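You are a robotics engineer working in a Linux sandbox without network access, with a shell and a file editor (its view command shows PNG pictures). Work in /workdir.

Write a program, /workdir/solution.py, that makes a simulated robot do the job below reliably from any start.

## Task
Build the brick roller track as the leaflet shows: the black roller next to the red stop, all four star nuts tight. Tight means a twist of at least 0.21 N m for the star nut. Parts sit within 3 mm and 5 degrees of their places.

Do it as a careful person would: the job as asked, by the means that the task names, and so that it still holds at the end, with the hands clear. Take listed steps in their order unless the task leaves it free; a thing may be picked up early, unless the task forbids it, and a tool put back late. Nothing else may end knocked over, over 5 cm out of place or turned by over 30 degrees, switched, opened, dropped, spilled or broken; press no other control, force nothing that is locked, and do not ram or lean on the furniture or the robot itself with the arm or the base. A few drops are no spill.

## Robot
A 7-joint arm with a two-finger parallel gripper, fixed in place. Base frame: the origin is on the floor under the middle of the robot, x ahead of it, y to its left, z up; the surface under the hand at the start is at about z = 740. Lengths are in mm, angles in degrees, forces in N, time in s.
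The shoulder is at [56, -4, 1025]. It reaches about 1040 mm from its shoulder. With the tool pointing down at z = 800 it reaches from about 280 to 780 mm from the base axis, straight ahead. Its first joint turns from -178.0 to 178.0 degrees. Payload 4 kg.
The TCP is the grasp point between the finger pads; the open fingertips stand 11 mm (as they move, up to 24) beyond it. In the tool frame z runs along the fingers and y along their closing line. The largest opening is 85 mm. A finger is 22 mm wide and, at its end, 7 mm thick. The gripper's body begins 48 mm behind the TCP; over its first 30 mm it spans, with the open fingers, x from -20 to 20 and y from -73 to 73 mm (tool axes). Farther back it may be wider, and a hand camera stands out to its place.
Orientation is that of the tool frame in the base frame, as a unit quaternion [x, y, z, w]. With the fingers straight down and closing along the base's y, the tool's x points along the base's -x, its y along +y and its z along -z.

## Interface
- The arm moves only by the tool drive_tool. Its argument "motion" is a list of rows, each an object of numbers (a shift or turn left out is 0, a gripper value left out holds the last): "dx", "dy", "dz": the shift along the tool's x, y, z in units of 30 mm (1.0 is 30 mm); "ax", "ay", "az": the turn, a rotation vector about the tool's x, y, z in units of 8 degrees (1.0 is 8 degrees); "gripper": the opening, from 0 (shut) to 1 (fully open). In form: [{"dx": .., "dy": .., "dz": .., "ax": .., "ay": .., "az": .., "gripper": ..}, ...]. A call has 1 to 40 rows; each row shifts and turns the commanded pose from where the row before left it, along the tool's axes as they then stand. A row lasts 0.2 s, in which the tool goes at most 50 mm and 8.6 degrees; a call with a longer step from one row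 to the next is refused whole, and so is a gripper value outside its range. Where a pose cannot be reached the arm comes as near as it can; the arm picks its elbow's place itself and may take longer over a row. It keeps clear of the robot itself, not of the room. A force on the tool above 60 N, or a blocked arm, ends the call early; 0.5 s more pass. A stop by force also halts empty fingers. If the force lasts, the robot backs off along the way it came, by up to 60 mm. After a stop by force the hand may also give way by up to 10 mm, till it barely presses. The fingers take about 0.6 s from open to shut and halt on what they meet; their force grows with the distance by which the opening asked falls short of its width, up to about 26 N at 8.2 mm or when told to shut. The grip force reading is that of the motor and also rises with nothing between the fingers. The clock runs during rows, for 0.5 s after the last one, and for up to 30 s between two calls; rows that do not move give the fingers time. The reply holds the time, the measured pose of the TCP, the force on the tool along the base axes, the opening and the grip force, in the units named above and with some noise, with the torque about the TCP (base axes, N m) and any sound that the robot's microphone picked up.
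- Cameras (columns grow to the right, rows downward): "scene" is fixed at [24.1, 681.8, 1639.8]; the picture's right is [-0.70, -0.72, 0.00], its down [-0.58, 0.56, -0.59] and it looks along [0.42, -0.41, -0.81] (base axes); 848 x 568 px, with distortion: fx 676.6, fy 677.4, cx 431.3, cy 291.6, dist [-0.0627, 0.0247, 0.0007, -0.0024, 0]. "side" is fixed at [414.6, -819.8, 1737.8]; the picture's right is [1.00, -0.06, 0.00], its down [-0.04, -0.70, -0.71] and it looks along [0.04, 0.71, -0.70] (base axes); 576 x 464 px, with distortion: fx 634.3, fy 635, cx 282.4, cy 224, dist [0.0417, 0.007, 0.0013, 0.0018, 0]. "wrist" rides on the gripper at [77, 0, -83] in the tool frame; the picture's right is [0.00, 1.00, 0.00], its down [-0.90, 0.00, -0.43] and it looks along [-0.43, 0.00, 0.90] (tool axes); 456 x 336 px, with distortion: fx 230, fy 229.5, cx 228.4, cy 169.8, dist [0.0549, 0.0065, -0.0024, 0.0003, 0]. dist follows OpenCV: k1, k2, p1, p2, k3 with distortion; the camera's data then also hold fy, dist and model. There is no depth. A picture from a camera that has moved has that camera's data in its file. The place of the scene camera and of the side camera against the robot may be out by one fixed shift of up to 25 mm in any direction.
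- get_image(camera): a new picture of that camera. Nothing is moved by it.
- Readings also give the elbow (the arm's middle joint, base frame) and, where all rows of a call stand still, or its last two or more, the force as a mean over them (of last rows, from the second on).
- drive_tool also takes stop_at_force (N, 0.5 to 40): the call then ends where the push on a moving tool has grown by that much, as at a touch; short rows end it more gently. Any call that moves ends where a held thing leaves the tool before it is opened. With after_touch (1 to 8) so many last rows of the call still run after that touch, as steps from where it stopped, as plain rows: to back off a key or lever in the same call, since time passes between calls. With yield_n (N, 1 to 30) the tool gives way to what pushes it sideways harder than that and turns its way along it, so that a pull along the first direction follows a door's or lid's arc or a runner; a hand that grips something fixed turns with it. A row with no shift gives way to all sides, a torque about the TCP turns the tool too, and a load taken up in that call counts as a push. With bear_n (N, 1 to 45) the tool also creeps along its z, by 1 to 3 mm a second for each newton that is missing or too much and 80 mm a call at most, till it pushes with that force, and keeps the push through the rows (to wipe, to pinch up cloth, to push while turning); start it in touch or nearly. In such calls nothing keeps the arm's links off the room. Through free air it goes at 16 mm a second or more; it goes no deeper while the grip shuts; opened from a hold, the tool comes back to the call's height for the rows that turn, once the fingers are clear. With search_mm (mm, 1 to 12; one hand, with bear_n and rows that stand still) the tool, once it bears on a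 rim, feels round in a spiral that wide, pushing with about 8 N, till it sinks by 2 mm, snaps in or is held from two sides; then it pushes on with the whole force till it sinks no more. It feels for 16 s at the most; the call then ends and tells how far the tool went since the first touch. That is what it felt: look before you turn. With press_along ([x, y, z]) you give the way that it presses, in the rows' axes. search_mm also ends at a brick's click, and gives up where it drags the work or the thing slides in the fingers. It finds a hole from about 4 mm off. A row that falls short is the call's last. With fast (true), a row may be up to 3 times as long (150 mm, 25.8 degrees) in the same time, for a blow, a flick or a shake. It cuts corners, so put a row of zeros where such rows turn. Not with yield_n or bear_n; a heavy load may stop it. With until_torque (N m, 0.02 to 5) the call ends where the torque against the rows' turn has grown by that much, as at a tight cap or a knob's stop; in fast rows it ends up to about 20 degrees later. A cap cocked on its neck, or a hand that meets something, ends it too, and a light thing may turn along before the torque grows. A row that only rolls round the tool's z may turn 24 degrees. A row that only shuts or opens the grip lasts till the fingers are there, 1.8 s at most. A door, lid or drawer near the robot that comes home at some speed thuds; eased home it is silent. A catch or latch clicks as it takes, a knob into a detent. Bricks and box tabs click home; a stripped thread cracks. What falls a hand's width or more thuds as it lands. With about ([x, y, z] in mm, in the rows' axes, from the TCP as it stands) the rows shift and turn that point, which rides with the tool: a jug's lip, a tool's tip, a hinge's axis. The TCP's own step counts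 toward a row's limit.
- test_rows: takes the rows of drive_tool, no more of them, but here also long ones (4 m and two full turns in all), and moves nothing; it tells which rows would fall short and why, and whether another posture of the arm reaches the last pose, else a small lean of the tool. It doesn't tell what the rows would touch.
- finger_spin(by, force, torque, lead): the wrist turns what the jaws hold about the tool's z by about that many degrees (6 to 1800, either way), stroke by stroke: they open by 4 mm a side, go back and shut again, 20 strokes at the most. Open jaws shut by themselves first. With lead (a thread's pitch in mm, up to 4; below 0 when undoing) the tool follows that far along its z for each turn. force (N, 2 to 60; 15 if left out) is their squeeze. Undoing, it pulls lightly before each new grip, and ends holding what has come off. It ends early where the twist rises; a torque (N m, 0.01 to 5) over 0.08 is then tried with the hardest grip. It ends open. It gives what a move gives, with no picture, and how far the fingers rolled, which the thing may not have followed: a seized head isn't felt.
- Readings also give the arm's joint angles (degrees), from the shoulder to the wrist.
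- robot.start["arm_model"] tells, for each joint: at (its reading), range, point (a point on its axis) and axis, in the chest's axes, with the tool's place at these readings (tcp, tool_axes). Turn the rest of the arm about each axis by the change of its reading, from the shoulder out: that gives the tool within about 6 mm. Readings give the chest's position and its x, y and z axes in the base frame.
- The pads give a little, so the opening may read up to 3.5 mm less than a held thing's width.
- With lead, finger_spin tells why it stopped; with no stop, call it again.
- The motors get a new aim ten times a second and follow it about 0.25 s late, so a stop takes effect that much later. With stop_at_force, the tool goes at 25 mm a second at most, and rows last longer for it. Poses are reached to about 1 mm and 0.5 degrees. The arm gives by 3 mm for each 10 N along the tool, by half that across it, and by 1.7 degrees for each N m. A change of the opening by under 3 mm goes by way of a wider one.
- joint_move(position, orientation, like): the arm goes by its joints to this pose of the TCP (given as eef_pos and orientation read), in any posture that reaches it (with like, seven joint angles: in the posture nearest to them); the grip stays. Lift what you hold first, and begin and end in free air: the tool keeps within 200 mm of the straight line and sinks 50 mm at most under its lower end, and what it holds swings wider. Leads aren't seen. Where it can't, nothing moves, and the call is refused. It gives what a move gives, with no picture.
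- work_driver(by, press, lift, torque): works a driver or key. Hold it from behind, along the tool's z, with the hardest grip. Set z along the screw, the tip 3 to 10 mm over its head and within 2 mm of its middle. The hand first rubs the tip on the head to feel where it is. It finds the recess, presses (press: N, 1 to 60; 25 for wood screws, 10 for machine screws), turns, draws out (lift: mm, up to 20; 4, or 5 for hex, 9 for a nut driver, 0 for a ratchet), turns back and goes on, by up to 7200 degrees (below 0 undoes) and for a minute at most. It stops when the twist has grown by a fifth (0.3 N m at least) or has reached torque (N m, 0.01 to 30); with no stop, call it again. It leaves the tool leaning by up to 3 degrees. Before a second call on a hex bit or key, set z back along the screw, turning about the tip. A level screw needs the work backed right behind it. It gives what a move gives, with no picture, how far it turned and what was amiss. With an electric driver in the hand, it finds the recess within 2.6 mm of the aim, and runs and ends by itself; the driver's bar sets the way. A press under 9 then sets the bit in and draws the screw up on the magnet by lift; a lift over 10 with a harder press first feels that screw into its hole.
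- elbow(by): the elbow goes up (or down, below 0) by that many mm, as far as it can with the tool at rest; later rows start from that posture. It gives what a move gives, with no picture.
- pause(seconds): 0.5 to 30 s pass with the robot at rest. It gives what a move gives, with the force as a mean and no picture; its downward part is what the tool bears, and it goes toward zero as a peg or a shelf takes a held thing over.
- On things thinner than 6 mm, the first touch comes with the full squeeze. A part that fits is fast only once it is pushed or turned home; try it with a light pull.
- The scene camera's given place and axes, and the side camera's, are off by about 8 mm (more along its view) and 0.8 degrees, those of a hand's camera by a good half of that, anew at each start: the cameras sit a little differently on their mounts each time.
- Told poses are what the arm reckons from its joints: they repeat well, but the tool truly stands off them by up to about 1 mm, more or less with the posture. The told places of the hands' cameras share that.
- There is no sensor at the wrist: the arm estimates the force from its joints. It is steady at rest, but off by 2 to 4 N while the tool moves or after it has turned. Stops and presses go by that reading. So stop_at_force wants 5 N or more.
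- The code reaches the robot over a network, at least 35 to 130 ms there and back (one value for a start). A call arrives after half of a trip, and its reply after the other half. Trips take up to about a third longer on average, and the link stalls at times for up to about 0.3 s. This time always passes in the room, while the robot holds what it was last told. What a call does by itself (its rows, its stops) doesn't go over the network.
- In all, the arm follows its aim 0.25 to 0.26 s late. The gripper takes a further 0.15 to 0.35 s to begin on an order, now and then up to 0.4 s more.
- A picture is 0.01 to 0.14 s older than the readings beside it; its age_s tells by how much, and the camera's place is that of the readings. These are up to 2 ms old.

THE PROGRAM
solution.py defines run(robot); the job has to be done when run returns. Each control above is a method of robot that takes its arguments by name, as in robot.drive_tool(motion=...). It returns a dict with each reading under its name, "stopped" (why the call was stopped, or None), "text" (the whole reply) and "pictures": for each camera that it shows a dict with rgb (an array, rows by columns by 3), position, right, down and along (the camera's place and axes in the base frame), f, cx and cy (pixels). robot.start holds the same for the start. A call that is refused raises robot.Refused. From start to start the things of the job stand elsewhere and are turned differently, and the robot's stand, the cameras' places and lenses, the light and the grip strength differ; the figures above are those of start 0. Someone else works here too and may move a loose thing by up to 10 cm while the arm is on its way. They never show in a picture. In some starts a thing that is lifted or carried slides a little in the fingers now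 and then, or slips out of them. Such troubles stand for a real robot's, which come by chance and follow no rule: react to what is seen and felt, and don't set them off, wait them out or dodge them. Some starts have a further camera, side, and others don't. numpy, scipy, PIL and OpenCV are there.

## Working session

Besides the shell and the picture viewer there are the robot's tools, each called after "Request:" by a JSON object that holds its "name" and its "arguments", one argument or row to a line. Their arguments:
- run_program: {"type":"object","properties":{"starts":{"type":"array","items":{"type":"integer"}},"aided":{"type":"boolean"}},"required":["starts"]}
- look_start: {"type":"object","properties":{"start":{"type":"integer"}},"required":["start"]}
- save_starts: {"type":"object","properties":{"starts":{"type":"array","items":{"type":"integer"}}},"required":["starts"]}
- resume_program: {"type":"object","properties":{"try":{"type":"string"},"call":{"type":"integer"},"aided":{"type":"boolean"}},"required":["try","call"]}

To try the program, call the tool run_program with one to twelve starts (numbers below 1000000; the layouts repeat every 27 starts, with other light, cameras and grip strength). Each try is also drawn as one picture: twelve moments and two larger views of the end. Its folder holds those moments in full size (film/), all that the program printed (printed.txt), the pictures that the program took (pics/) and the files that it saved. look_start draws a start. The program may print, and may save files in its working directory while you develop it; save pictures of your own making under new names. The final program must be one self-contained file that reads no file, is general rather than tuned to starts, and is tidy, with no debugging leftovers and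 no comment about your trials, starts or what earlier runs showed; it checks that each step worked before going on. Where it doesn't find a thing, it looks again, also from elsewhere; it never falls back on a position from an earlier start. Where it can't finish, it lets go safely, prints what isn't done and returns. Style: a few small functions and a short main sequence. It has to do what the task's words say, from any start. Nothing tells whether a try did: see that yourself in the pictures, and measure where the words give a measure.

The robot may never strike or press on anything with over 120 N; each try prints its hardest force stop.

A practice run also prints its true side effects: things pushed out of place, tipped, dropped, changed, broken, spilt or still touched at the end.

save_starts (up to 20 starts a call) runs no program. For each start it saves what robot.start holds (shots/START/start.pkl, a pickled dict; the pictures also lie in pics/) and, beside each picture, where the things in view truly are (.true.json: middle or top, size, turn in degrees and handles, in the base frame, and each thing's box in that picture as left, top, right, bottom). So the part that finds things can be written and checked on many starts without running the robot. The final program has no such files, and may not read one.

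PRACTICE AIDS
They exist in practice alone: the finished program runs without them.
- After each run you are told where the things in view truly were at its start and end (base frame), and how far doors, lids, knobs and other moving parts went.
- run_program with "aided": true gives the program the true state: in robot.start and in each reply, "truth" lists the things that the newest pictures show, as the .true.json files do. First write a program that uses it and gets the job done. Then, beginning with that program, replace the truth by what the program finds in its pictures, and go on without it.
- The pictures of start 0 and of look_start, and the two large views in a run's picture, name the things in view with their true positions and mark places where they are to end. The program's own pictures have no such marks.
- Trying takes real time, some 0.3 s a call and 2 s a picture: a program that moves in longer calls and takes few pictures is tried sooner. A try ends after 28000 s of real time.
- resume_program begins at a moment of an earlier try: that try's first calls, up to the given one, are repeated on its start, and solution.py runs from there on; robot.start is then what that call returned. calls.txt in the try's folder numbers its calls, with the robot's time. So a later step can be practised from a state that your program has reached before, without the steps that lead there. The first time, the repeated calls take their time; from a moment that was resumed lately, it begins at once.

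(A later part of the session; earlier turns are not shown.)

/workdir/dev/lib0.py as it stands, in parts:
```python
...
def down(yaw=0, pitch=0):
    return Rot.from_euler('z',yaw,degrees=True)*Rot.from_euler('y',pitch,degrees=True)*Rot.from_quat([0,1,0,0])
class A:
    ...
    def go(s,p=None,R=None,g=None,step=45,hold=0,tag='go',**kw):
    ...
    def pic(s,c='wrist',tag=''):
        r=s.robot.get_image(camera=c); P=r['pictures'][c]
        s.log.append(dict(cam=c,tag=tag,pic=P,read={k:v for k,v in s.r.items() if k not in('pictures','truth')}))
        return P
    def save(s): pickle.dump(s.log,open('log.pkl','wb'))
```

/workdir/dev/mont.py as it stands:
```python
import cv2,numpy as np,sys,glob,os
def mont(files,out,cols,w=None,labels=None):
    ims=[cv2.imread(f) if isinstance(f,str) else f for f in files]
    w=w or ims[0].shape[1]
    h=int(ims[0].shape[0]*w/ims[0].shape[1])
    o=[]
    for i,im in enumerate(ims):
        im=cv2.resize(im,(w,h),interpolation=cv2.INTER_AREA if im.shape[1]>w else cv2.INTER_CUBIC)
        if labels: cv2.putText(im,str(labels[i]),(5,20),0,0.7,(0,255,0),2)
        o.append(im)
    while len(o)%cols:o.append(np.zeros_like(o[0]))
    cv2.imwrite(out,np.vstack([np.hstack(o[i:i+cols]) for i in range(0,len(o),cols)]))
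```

View /workdir/dev/a.png

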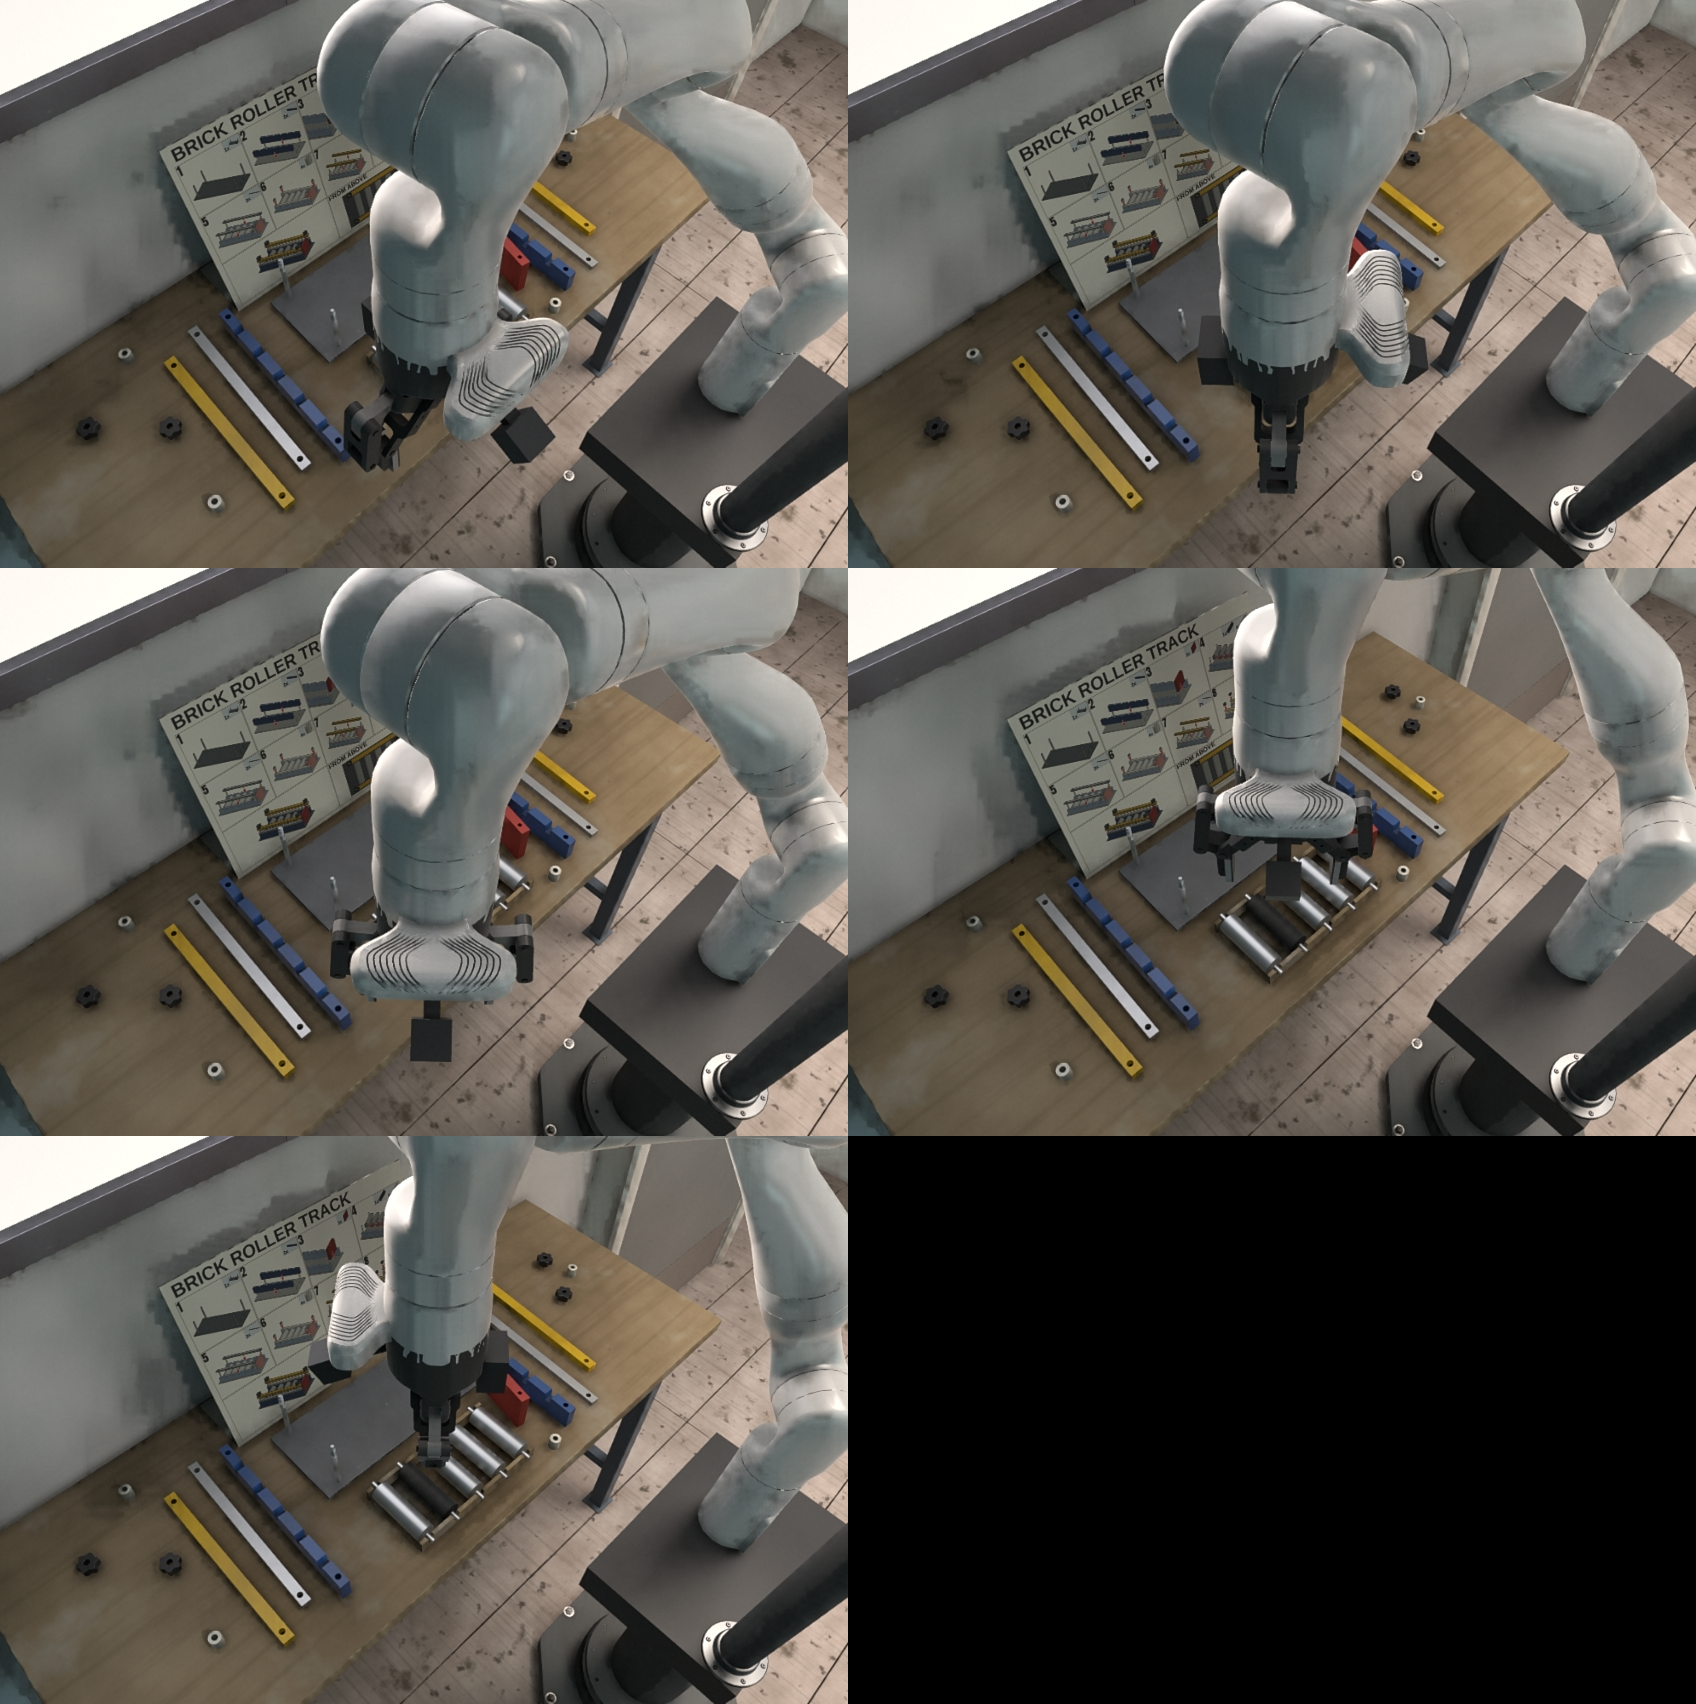

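```bash
cd /workdir; cat >> dev/lib0.py <<'E'
CAM=np.array([77,0,-83.]); ALONG=np.array([-0.4308,0,0.9024])
def view(a,target,dist,yaw,pitch,tag='',via=None,up=0):
    R=down(yaw,pitch)
    d=Rot.from_euler('y',up,degrees=True).apply(ALONG)
    p=np.array(target)-R.apply(CAM+dist*d)
    if via:
        a.go([a.p[0],a.p[1],max(via,a.p[2])]); a.go([p[0],p[1],max(via,p[2])],R)
    a.go(p,R,hold=3,tag=tag); return a.pic(tag=tag)
E
cat > solution.py <<'E'
import sys; sys.path.insert(0,'/workdir/dev')
from lib0 import *
def run(robot):
    a=A(robot)
    a.go([450,250,1000],down(0))
    for yaw,pitch in [(0,0),(0,20),(-45,10),(-90,0),(-90,25),(-135,15),(-180,10),(-180,30),(-225,20)]:
        view(a,[560,250,780],260,yaw,pitch,'bed',up=5)
    for y in (115,385):
        for yaw,pitch in [(-180,25),(-90,25),(0,0)]:
            view(a,[560,y,780],190,yaw,pitch,'end',up=5)
    s=[520,385,843]
    view(a,s,60,-90,25,'studtop',via=900)
    view(a,s,60,0,0,'stud',via=900,up=-5)
    view(a,[520,385,835],70,0,-25,'studside',via=900,up=-5)
    view(a,[578,110,750],130,-90,25,'pins',via=900,up=10)
    view(a,[578,110,750],150,-90,-10,'pins',via=900,up=0)
    view(a,[385,491,780],100,0,25,'platehole',via=900,up=10)
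    view(a,[465,490,780],100,0,25,'plateslot',via=900,up=10)
    view(a,[465,490,770],150,-90,-20,'plateside',via=900,up=0)
    view(a,[410,560,750],135,0,25,'keeperhole',via=900,up=10)
    view(a,[435,660,760],125,0,25,'spacer',via=900,up=10)
    view(a,[535,-190,755],130,0,25,'nut',via=900,up=10)
    view(a,[535,-190,750],120,0,-20,'nutside',via=900,up=0)
    view(a,[438,91,810],110,0,25,'stop',via=900,up=10)
    view(a,[405,250,760],160,-90,25,'rollers',via=900,up=10)
    a.go([450,250,1050],down(0,-30)); a.pic(tag='leaflet')
    a.go([500,-100,1000],down(60,-20)); a.pic(tag='leaflet')
    a.save()
E
```

```text
(no output)
```

Request:
{"name": "run_program", "arguments": {
  "starts": [0]
}}

```text
start 0: the program ran to its end; ended at 137 s after 91 calls; force stops 0; side effects: none; picture: runs/006_start0/film.png
truly, at the start (base frame, mm): track bed middle [578.0, 250.0, 791.0], turned -90.0 degrees; slotted side plate middle [518.0, 489.0, 760.0], turned -1.0 degrees; keeper bar middle [545.0, 537.0, 745.0], turned -2.0 degrees; guide rail middle [519.0, 590.0, 747.0], turned 0.0 degrees; slotted side plate middle [494.0, 35.0, 760.0], turned -2.0 degrees; keeper bar middle [491.0, -34.0, 745.0], turned -3.0 degrees; guide rail middle [541.0, -90.0, 747.0], turned -3.0 degrees; steel roller middle [405.0, 251.0, 759.0], turned -90.0 degrees; steel roller middle [405.0, 199.0, 759.0], turned -90.0 degrees; steel roller middle [405.0, 147.0, 759.0], turned -90.0 degrees; steel roller middle [405.0, 354.0, 759.0], turned -90.0 degrees; brake roller middle [405.0, 303.0, 759.0], turned -90.0 degrees; end stop middle [438.0, 91.0, 775.0], turned -101.0 degrees; spacer middle [719.0, 633.0, 750.0], turned -98.0 degrees; spacer middle [334.0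, 89.0, 750.0], turned 170.0 degrees; spacer middle [435.0, 660.0, 750.0], turned 53.0 degrees
truly, at the end (base frame, mm): track bed middle [578.0, 250.0, 791.0], turned -90.0 degrees; slotted side plate middle [518.0, 489.0, 760.0], turned -1.0 degrees; keeper bar middle [545.0, 537.0, 745.0], turned -2.0 degrees; guide rail middle [519.0, 590.0, 747.0], turned 0.0 degrees; slotted side plate middle [493.0, 34.0, 760.0], turned -2.0 degrees; keeper bar middle [491.0, -34.0, 745.0], turned -3.0 degrees; guide rail middle [541.0, -90.0, 747.0], turned -3.0 degrees; steel roller middle [405.0, 251.0, 759.0], turned -90.0 degrees; steel roller middle [405.0, 199.0, 759.0], turned -90.0 degrees; steel roller middle [405.0, 147.0, 759.0], turned -90.0 degrees; steel roller middle [405.0, 354.0, 759.0], turned -90.0 degrees; brake roller middle [405.0, 303.0, 759.0], turned -90.0 degrees; end stop middle [438.0, 91.0, 775.0], turned -101.0 degrees; spacer middle [719.0, 633.0, 750.0], turned -98.0 degrees; spacer middle [334.0, 89.0, 750.0], turned 170.0 degrees; spacer middle [435.0, 660.0, 750.0], turned 53.0 degrees
.  ] err [-181.82 -109.7    26.3 ] [-1.8  -3.05 -6.53] F [0.3, -2.1, 1.3] T [0.52, -0.08, -0.06] w 85.2 0.0 [-64.3, 63.2, -78.7, 73.4, 57.8, 109.5, 166.8] None
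nut t 115.8 cmd [ 591.12 -190.    775.45] err [-176.72 -114.1    26.65] [-1.8  -3.05 -6.53] F [1.1, -3.6, 0.2] T [0.54, -0.22, -0.08] w 85.2 0.0 [-64.0, 73.3, -73.1, 78.7, 65.1, 98.9, 163.3] None
go t 117.2 cmd [ 591.12 -190.    900.  ] err [-182.62 -110.2    26.9 ] [-1.8  -3.16 -6.53] F [1.4, -3.2, 1.4] T [0.5, -0.02, -0.22] w 85.2 0.0 [-64.5, 63.0, -78.6, 73.5, 57.6, 109.2, 166.9] None
go t 119.0 cmd [ 550.13 -190.    900.  ] err [-182.73 -105.3    24.4 ] [-2.03 -3.   -6.3 ] F [0.1, -1.6, 0.2] T [0.29, 0.07, 0.17] w 85.2 0.1 [-105.8, 63.8, -102.5, 118.4, 71.9, 67.0, 156.8] None
nutside t 120.8 cmd [ 550.13 -190.    782.42] err [-176.13 -109.     24.58] [-1.54 -3.11 -6.44] F [-0.6, -2.3, 2.0] T [0.47, -0.01, 0.0] w 85.2 0.1 [-102.0, 74.7, -87.8, 124.7, 92.1, 60.0, 147.7] None
go t 122.0 cmd [ 550.13 -190.    900.  ] err [-182.23 -105.5    24.1 ] [-1.66 -3.11 -6.46] F [-0.3, -2.9, -0.7] T [0.34, -0.19, -0.03] w 85.2 0.0 [-106.0, 64.0, -102.5, 118.3, 71.8, 66.8, 156.8] None
go t 124.0 cmd [490.83  91.   900.  ] err [-150.13 -100.6    13.1 ] [-1.97 -2.94 -6.26] F [0.3, -4.9, 1.2] T [0.59, -0.35, -0.22] w 85.2 0.1 [-48.0, 51.6, -81.1, 107.8, 37.0, 86.2, 125.7] None
stop t 125.6 cmd [490.83  91.   810.73] err [-145.63 -104.1    13.37] [-1.75 -2.94 -6.31] F [-0.2, -2.6, 3.0] T [0.42, -0.27, -0.1] w 85.2 0.1 [-44.8, 60.2, -73.0, 112.5, 47.0, 77.0, 122.0] None
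go t 126.7 cmd [490.83  91.   900.  ] err [-150.33 -101.     13.8 ] [-1.75 -3.3  -6.3 ] F [0.0, -1.1, -0.9] T [0.21, -0.23, -0.22] w 85.2 0.0 [-48.5, 51.3, -81.3, 108.1, 37.0, 85.8, 125.9] None
go t 129.8 cmd [405.   188.94 900.  ] err [-137.8   -92.54    5.9 ] [-1.87 -2.95 -6.55] F [-1.6, -1.6, -0.8] T [0.62, -0.21, -0.28] w 85.2 0.0 [-83.4, 24.1, -94.2, 143.3, 5.0, 29.0, 70.8] None
rollers t 131.1 cmd [405.   188.94 810.04] err [-136.4   -92.64   79.96] [-1.69 -2.97 -6.47] F [-0.2, -1.4, 1.7] T [0.22, -0.07, -0.02] w 85.2 0.1 [-75.9, 28.2, -89.2, 145.0, 15.9, 25.1, 59.7] None
go t 134.3 cmd [ 450.  250. 1050.] err [-141.2  -89.9   81. ] [-1.7  -2.94 -6.51] F [-0.4, -1.6, -0.3] T [0.19, -0.11, -0.06] w 85.2 0.1 [-72.0, 17.1, -147.2, 111.6, 42.6, 82.2, 91.9] None
go t 136.8 cmd [ 500. -100. 1000.] err [-180.6  -54.1   96.4] [ -1.01  -4.04 -13.23] F [-0.1, -1.5, 0.4] T [0.28, 0.1, 0.31] w 85.2 0.1 [-78.9, 73.8, -151.7, 104.4, 51.7, 117.5, 175.4] None
```

```bash
cd /workdir; head -48 runs/006_start0/printed.txt | cut -c1-200
```

```text
go t 2.5 cmd [ 450.  250. 1000.] err [ 0.  -0.9 -0.4] [ 0.   -0.11  0.  ] F [0.9, -1.0, 1.6] T [0.33, 0.1, -0.03] w 85.2 0.0 [-7.9, 47.5, -82.5, 84.4, 47.1, 88.3, 107.1] None
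bed t 5.0 cmd [545.87 250.   940.49] err [-0.27 -0.4   0.11] [ 0.   -0.11  0.  ] F [-0.6, -2.1, -1.0] T [0.51, -0.07, 0.07] w 85.2 0.1 [-3.9, 57.5, -75.8, 72.5, 54.9, 87.9, 116.2] None
bed t 7.2 cmd [601.61 250.   935.65] err [-0.11 -0.2   0.45] [ 0.   -0.08  0.  ] F [0.7, -1.4, -0.4] T [0.3, -0.17, -0.01] w 85.2 0.1 [13.3, 71.5, -69.3, 20.2, 52.6, 117.0, 143.7] None
bed t 9.7 cmd [569.86 240.14 940.51] err [ 0.34 -0.34 -0.31] [0.1  0.01 0.15] F [0.5, -3.3, 0.4] T [0.79, -0.05, -0.33] w 85.2 0.0 [-5.0, 56.9, -65.6, 63.0, 39.8, 85.7, 86.4] None
bed t 12.2 cmd [560.   264.13 940.49] err [ 0.5  -0.13  0.61] [ 0.08  0.08 -0.16] F [-0.6, -2.4, 0.9] T [0.44, -0.25, -0.01] w 85.2 0.0 [4.2, 49.3, -52.3, 67.5, 37.5, 79.8, 37.7] None
bed t 14.2 cmd [560.   194.98 931.43] err [ 0.7  -0.08  0.17] [-0.27 -0.11  0.14] F [-1.8, -1.7, 0.0] T [0.65, -0.06, -0.23] w 85.2 0.0 [-26.7, 52.2, -67.6, 85.5, 29.0, 58.7, 52.6] None
bed t 16.7 cmd [540.28 230.28 938.68] err [ 0.92 -0.28  0.42] [ 0.18 -0.1  -0.04] F [-2.1, -2.1, 2.6] T [0.47, -0.39, -0.09] w 85.2 0.0 [-7.3, 34.7, -46.5, 93.4, 27.8, 48.8, -1.7] None
bed t 19.1 cmd [546.05 250.   940.51] err [ 0.75  0.2  -0.31] [-0.13  0.02  0.22] F [-1.4, -2.5, 0.2] T [0.62, -0.25, 0.01] w 85.2 0.0 [13.3, 34.3, -27.5, 84.3, 24.8, 58.4, -47.4] None
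bed t 21.1 cmd [491.99 250.   926.06] err [ 0.21 -0.2   0.34] [-0.11  0.2  -0.03] F [-1.4, -1.6, 0.6] T [0.55, -0.22, -0.06] w 85.2 0.0 [36.0, 21.6, -7.6, 113.6, 47.9, 31.0, -81.4] None
bed t 23.6 cmd [530.58 279.42 935.65] err [ 0.12 -0.12  0.15] [ 0.16 -0.01  0.12] F [0.3, -3.6, -0.1] T [0.58, 0.13, -0.14] w 85.2 0.0 [39.4, 36.2, -3.8, 79.9, 24.6, 65.0, -98.1] None
end t 26.0 cmd [510.45 115.   861.65] err [ 0.55  0.1  -0.05] [-0.14 -0.07  0.09] F [-0.7, -1.0, -0.8] T [0.32, 0.01, 0.0] w 85.2 0.0 [17.7, 24.3, -2.5, 123.6, 48.8, 12.3, -65.8] None
end t 29.7 cmd [560.    65.45 861.65] err [-0.2  -0.35 -0.25] [ 0.08 -0.08 -0.02] F [1.3, -0.5, -1.9] T [0.44, 0.1, 0.1] w 85.2 0.2 [-43.9, 66.7, -77.9, 90.3, 45.5, 63.0, 55.3] None
end t 33.4 cmd [570.4  115.   874.94] err [0.5  0.   0.36] [-0.11 -0.11  0.11] F [-0.9, -3.1, 1.1] T [0.41, -0.28, 0.19] w 85.2 0.0 [-22.1, 66.0, -82.4, 83.3, 65.3, 85.9, 121.5] None
end t 39.2 cmd [510.45 385.   861.65] err [-0.25  0.    0.25] [0.11 0.04 0.02] F [1.0, 0.2, 1.2] T [0.53, 0.02, -0.27] w 85.2 0.0 [25.9, 46.7, -41.6, 91.5, 66.2, 54.8, -97.0] None
end t 43.0 cmd [560.   335.45 861.65] err [-0.2   0.15 -0.25] [ 0.07  0.25 -0.03] F [0.6, -0.7, 1.2] T [0.29, -0.03, 0.1] w 85.2 0.1 [-11.1, 70.2, -79.7, 81.9, 57.9, 60.2, 25.7] None
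end t 46.7 cmd [570.4  385.   874.94] err [-0.5   0.4   0.16] [-0.11  0.   -0.11] F [0.4, -3.3, 0.7] T [0.54, 0.16, -0.01] w 85.2 0.0 [15.8, 71.8, -78.9, 51.6, 69.0, 93.0, 113.7] None
go t 47.5 cmd [570.4 385.  900. ] err [ 0.3  0.5 -0.1] [-0.11  0.   -0.11] F [0.9, -2.5, -0.1] T [0.52, -0.06, 0.15] w 85.2 0.1 [16.6, 70.5, -80.7, 49.0, 69.3, 96.1, 114.9] None
go t 50.5 cmd [520.   350.84 900.  ] err [-0.1   0.36 -0.1 ] [-0.09  0.1  -0.06] F [-1.6, -2.2, 1.3] T [0.51, -0.13, -0.14] w 85.2 0.0 [-10.4, 64.8, -81.3, 86.4, 55.7, 60.0, 20.1] None
studtop t 52.3 cmd [520.   350.84 795.23] err [-0.5   0.56 -0.13] [-0.01  0.14  0.11] F [-0.4, -2.4, -0.5] T [0.68, -0.33, -0.09] w 85.2 0.0 [-9.4, 72.4, -73.4, 91.2, 64.4, 49.7, 17.2] None
go t 53.7 cmd [520.   350.84 900.  ] err [-0.2   0.76  0.3 ] [-0.01  0.14  0.11] F [-0.2, 0.7, 2.2] T [0.13, -0.15, -0.11] w 85.2 0.1 [-10.4, 64.8, -81.3, 86.4, 55.6, 60.1, 20.3] None
go t 56.7 cmd [566.53 385.   900.  ] err [0.17 1.   0.9 ] [ 0.11 -0.11  0.23] F [-0.2, -0.3, -1.1] T [0.15, -0.2, 0.0] w 85.2 0.1 [16.2, 69.9, -79.9, 50.5, 68.2, 95.1, 114.4] None
stud t 58.3 cmd [566.53 385.   811.69] err [-0.53  0.7  -0.09] [ 0.11 -0.23  0.11] F [1.0, -2.2, 0.7] T [0.31, 0.04, 0.07] w 85.2 0.0 [14.1, 76.7, -78.5, 57.3, 72.7, 87.6, 110.4] None
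go t 60.1 cmd [566.53 385.   900.  ] err [ 0.27  0.7  -0.4 ] [ 0.11 -0.23  0.11] F [-0.1, -0.1, 1.2] T [0.15, 0.02, -0.05] w 85.2 0.0 [16.0, 70.4, -81.1, 50.6, 69.4, 95.5, 113.9] None
go t 61.5 cmd [567.16 385.   900.  ] err [ 0.14  1.2  -0.6 ] [0.58 0.04 0.01] F [-1.6, -1.2, -0.4] T [0.29, -0.36, 0.01] w 85.2 0.0 [12.7, 63.1, -75.3, 80.4, 86.0, 80.7, 88.6] None
studside t 63.0 cmd [567.16 385.   831.95] err [-0.06  0.7  -1.05] [ 0.14  0.04 -0.09] F [0.6, -2.7, 1.9] T [0.6, 0.03, 0.08] w 85.2 0.1 [13.3, 68.2, -71.3, 83.8, 91.3, 76.6, 83.3] None
go t 64.1 cmd [567.16 385.   900.  ] err [0.34 0.2  0.6 ] [ 0.25  0.04 -0.06] F [0.4, -2.4, -0.6] T [0.37, -0.12, 0.16] w 85.2 0.1 [12.9, 62.9, -75.1, 80.1, 85.7, 81.0, 88.9] None
go t 67.3 cmd [578.    53.88 900.  ] err [ 1.3   0.12 -0.7 ] [ 0.26 -0.1   0.06] F [-0.8, -2.1, 1.4] T [0.49, -0.28, -0.09] w 85.2 0.1 [-43.5, 71.3, -89.1, 83.3, 51.5, 75.3, 52.6] None
pins t 69.1 cmd [578.    53.88 770.45] err [ 0.6   1.22 -1.15] [ 0.16  0.   -0.  ] F [-0.4, -2.2, 1.7] T [0.59, -0.09, -0.09] w 85.2 0.5 [-43.3, 81.5, -80.6, 88.5, 61.3, 64.4, 52.2] None
go t 70.3 cmd [578.    53.88 900.  ] err [ 0.4   0.22 -0.5 ] [-0.01 -0.33  0.01] F [1.3, -2.3, 0.5] T [0.69, 0.11, -0.05] w 85.2 0.0 [-43.6, 70.9, -88.9, 83.8, 51.6, 74.9, 52.4] None
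go t 72.7 cmd [578.  106.9 900. ] err [ 0.7 -0.8 -0.9] [0.1  0.01 0.08] F [1.2, -0.3, -0.7] T [0.13, 0.13, -0.25] w 85.2 0.0 [-14.4, 58.8, -71.3, 77.5, 60.8, 89.1, 34.6] None
pins t 74.4 cmd [578.   106.9  803.71] err [ 1.    0.5  11.69] [ 0.34 -0.4   0.12] F [-5.5, -4.5, 25.8] T [0.62, -0.02, 0.18] w 85.2 0.1 [-14.3, 65.3, -67.7, 82.9, 66.7, 81.2, 29.7] None
go t 75.8 cmd [578.  106.9 900. ] err [ 0.7 -0.3 -0.4] [ 0.18 -0.07  0.09] F [-1.3, -3.6, 0.9] T [0.68, -0.39, -0.19] w 85.2 0.2 [-14.4, 58.9, -71.6, 77.5, 60.9, 89.3, 34.5] None
go t 79.6 cmd [436.18 491.   900.  ] err [ 1.42 -0.3   0.8 ] [-0.11  0.07  0.02] F [1.3, -2.2, 1.8] T [0.53, -0.05, -0.16] w 85.2 0.0 [36.7, 77.4, -82.3, 18.6, 56.5, 112.8, 118.3] None
platehole t 82.2 cmd [436.18 491.   770.86] err [0.02 1.1  0.14] [-0.11  0.07  0.02] F [0.1, -2.5, 0.9] T [0.38, -0.07, -0.09] w 85.2 0.0 [32.2, 87.3, -83.1, 30.2, 60.3, 100.5, 116.1] None
go t 84.2 cmd [436.18 491.   900.  ] err [ 0.92  0.4  -0.4 ] [ 0.11 -0.04 -0.02] F [-0.2, -1.4, 1.1] T [0.1, -0.23, 0.05] w 85.2 0.0 [36.3, 77.3, -81.8, 19.6, 55.7, 112.1, 117.9] None
go t 85.5 cmd [516.18 490.   900.  ] err [-60.08   0.2   -0.7 ] [ 0.22 -0.04 -0.05] F [-1.3, -1.0, 2.8] T [0.24, -0.42, -0.1] w 85.2 0.1 [43.1, 78.7, -78.5, 1.1, 58.7, 117.9, 129.1] None
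plateslot t 88.2 cmd [516.18 490.   770.86] err [-59.68   1.2    0.34] [ 0.11 -0.04 -0.02] F [1.1, -3.4, 0.6] T [0.56, -0.09, -0.23] w 85.2 0.0 [34.6, 86.8, -77.3, 21.7, 56.1, 102.1, 122.3] None
go t 89.7 cmd [516.18 490.   900.  ] err [-60.58   0.9    0.5 ] [ 0.34 -0.04 -0.07] F [1.2, -1.4, 1.3] T [0.19, -0.02, 0.2] w 85.2 0.2 [43.0, 78.5, -74.1, 1.3, 54.2, 117.8, 129.0] None
go t 93.0 cmd [465.   496.27 900.  ] err [-60.2    1.33  -0.2 ] [0.13 0.01 0.08] F [0.2, -1.6, 1.8] T [0.6, -0.1, -0.1] w 85.2 0.0 [51.1, 70.3, -53.4, 26.9, 55.5, 111.5, 18.9] None
plateside t 94.6 cmd [465.   496.27 823.44] err [-59.9    0.43  -0.34] [ 0.21 -0.04  0.25] F [0.3, -2.0, 1.6] T [0.33, -0.18, -0.17] w 85.2 0.1 [48.3, 74.4, -54.0, 35.2, 56.4, 103.1, 14.2] None
go t 95.8 cmd [465.   496.27 900.  ] err [-60.7    1.03   0.2 ] [ 0.29 -0.12  0.27] F [0.5, -0.1, 2.3] T [0.28, -0.09, -0.14] w 85.2 0.0 [50.9, 69.9, -52.8, 27.6, 54.8, 111.0, 18.9] None
go t 99.2 cmd [466.94 560.   900.  ] err [-62.34  -6.2   -0.7 ] [-1.91 -2.94 -6.5 ] F [-0.6, -1.4, -0.1] T [0.24, -0.19, 0.08] w 85.2 0.1 [49.8, 78.0, -71.8, 2.0, 52.1, 113.6, 115.6] None
keeperhole t 101.2 cmd [466.94 560.   775.39] err [-55.44 -11.5    7.31] [-2.72 -3.16 -6.45] F [-0.9, -3.4, 12.3] T [-0.21, -0.05, 0.16] w 86.5 1.6 [41.6, 84.3, -70.7, 21.2, 50.6, 98.7, 110.3] None
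go t 102.9 cmd [466.94 560.   900.  ] err [-62.14  -6.1   -0.1 ] [-1.91 -3.05 -6.51] F [1.2, -2.5, 0.6] T [0.45, 0.01, 0.03] w 85.2 0.0 [49.0, 77.6, -68.4, 3.9, 48.3, 112.7, 114.8] None
go t 103.9 cmd [490.3 660.  900. ] err [ -85.5 -104.8   -1.3] [-1.8  -3.05 -6.53] F [2.4, -3.0, 0.4] T [0.63, 0.25, -0.12] w 85.2 0.1 [49.8, 78.0, -68.2, 1.9, 48.6, 113.3, 115.7] None
spacer t 105.8 cmd [490.3  660.   775.52] err [ -79.2  -108.6     7.78] [-2.39 -3.16 -6.52] F [-1.3, -0.4, 14.3] T [-0.49, -0.37, -0.03] w 86.1 1.4 [42.2, 83.8, -66.4, 20.3, 46.4, 98.2, 111.1] None
go t 107.3 cmd [490.3 660.  900. ] err [ -84.8 -104.2   -0.8] [-1.58 -3.16 -6.58] F [-0.1, -1.3, 0.7] T [0.24, -0.1, 0.02] w 85.2 0.0 [49.7, 77.8, -64.2, 1.9, 44.5, 113.2, 115.8] None
go t 113.3 cmd [ 591.12 -190.    900.  ] err [-181.82 -109.7    26.3 ] [-1.8  -3.05 -6.53] F [0.3, -2.1, 1.3] T [0.52, -0.08, -0.06] w 85.2 0.0 [-64.3, 63.2, -78.7, 73.4, 57.8, 109.5, 166.8] None
```

```bash
cd /workdir; python3 -c "
import sys,glob,pickle;sys.path.insert(0,'dev')
from mont import *
L=pickle.load(open('runs/006_start0/log.pkl','rb'))
print([(i,l['tag']) for i,l in enumerate(L)])
ims=[l['pic']['rgb'][:,:,::-1].copy() for l in L]
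mont(ims[:15],'dev/a.png',4,456,list(range(15)));mont(ims[15:21],'dev/b.png',2,912,list(range(15,21)))"
```

```text
[(0, 'bed'), (1, 'bed'), (2, 'bed'), (3, 'bed'), (4, 'bed'), (5, 'bed'), (6, 'bed'), (7, 'bed'), (8, 'bed'), (9, 'end'), (10, 'end'), (11, 'end'), (12, 'end'), (13, 'end'), (14, 'end'), (15, 'studtop'), (16, 'stud'), (17, 'studside'), (18, 'pins'), (19, 'pins'), (20, 'platehole'), (21, 'plateslot'), (22, 'plateside'), (23, 'keeperhole'), (24, 'spacer'), (25, 'nut'), (26, 'nutside'), (27, 'stop'), (28, 'rollers'), (29, 'leaflet'), (30, 'leaflet')]
```

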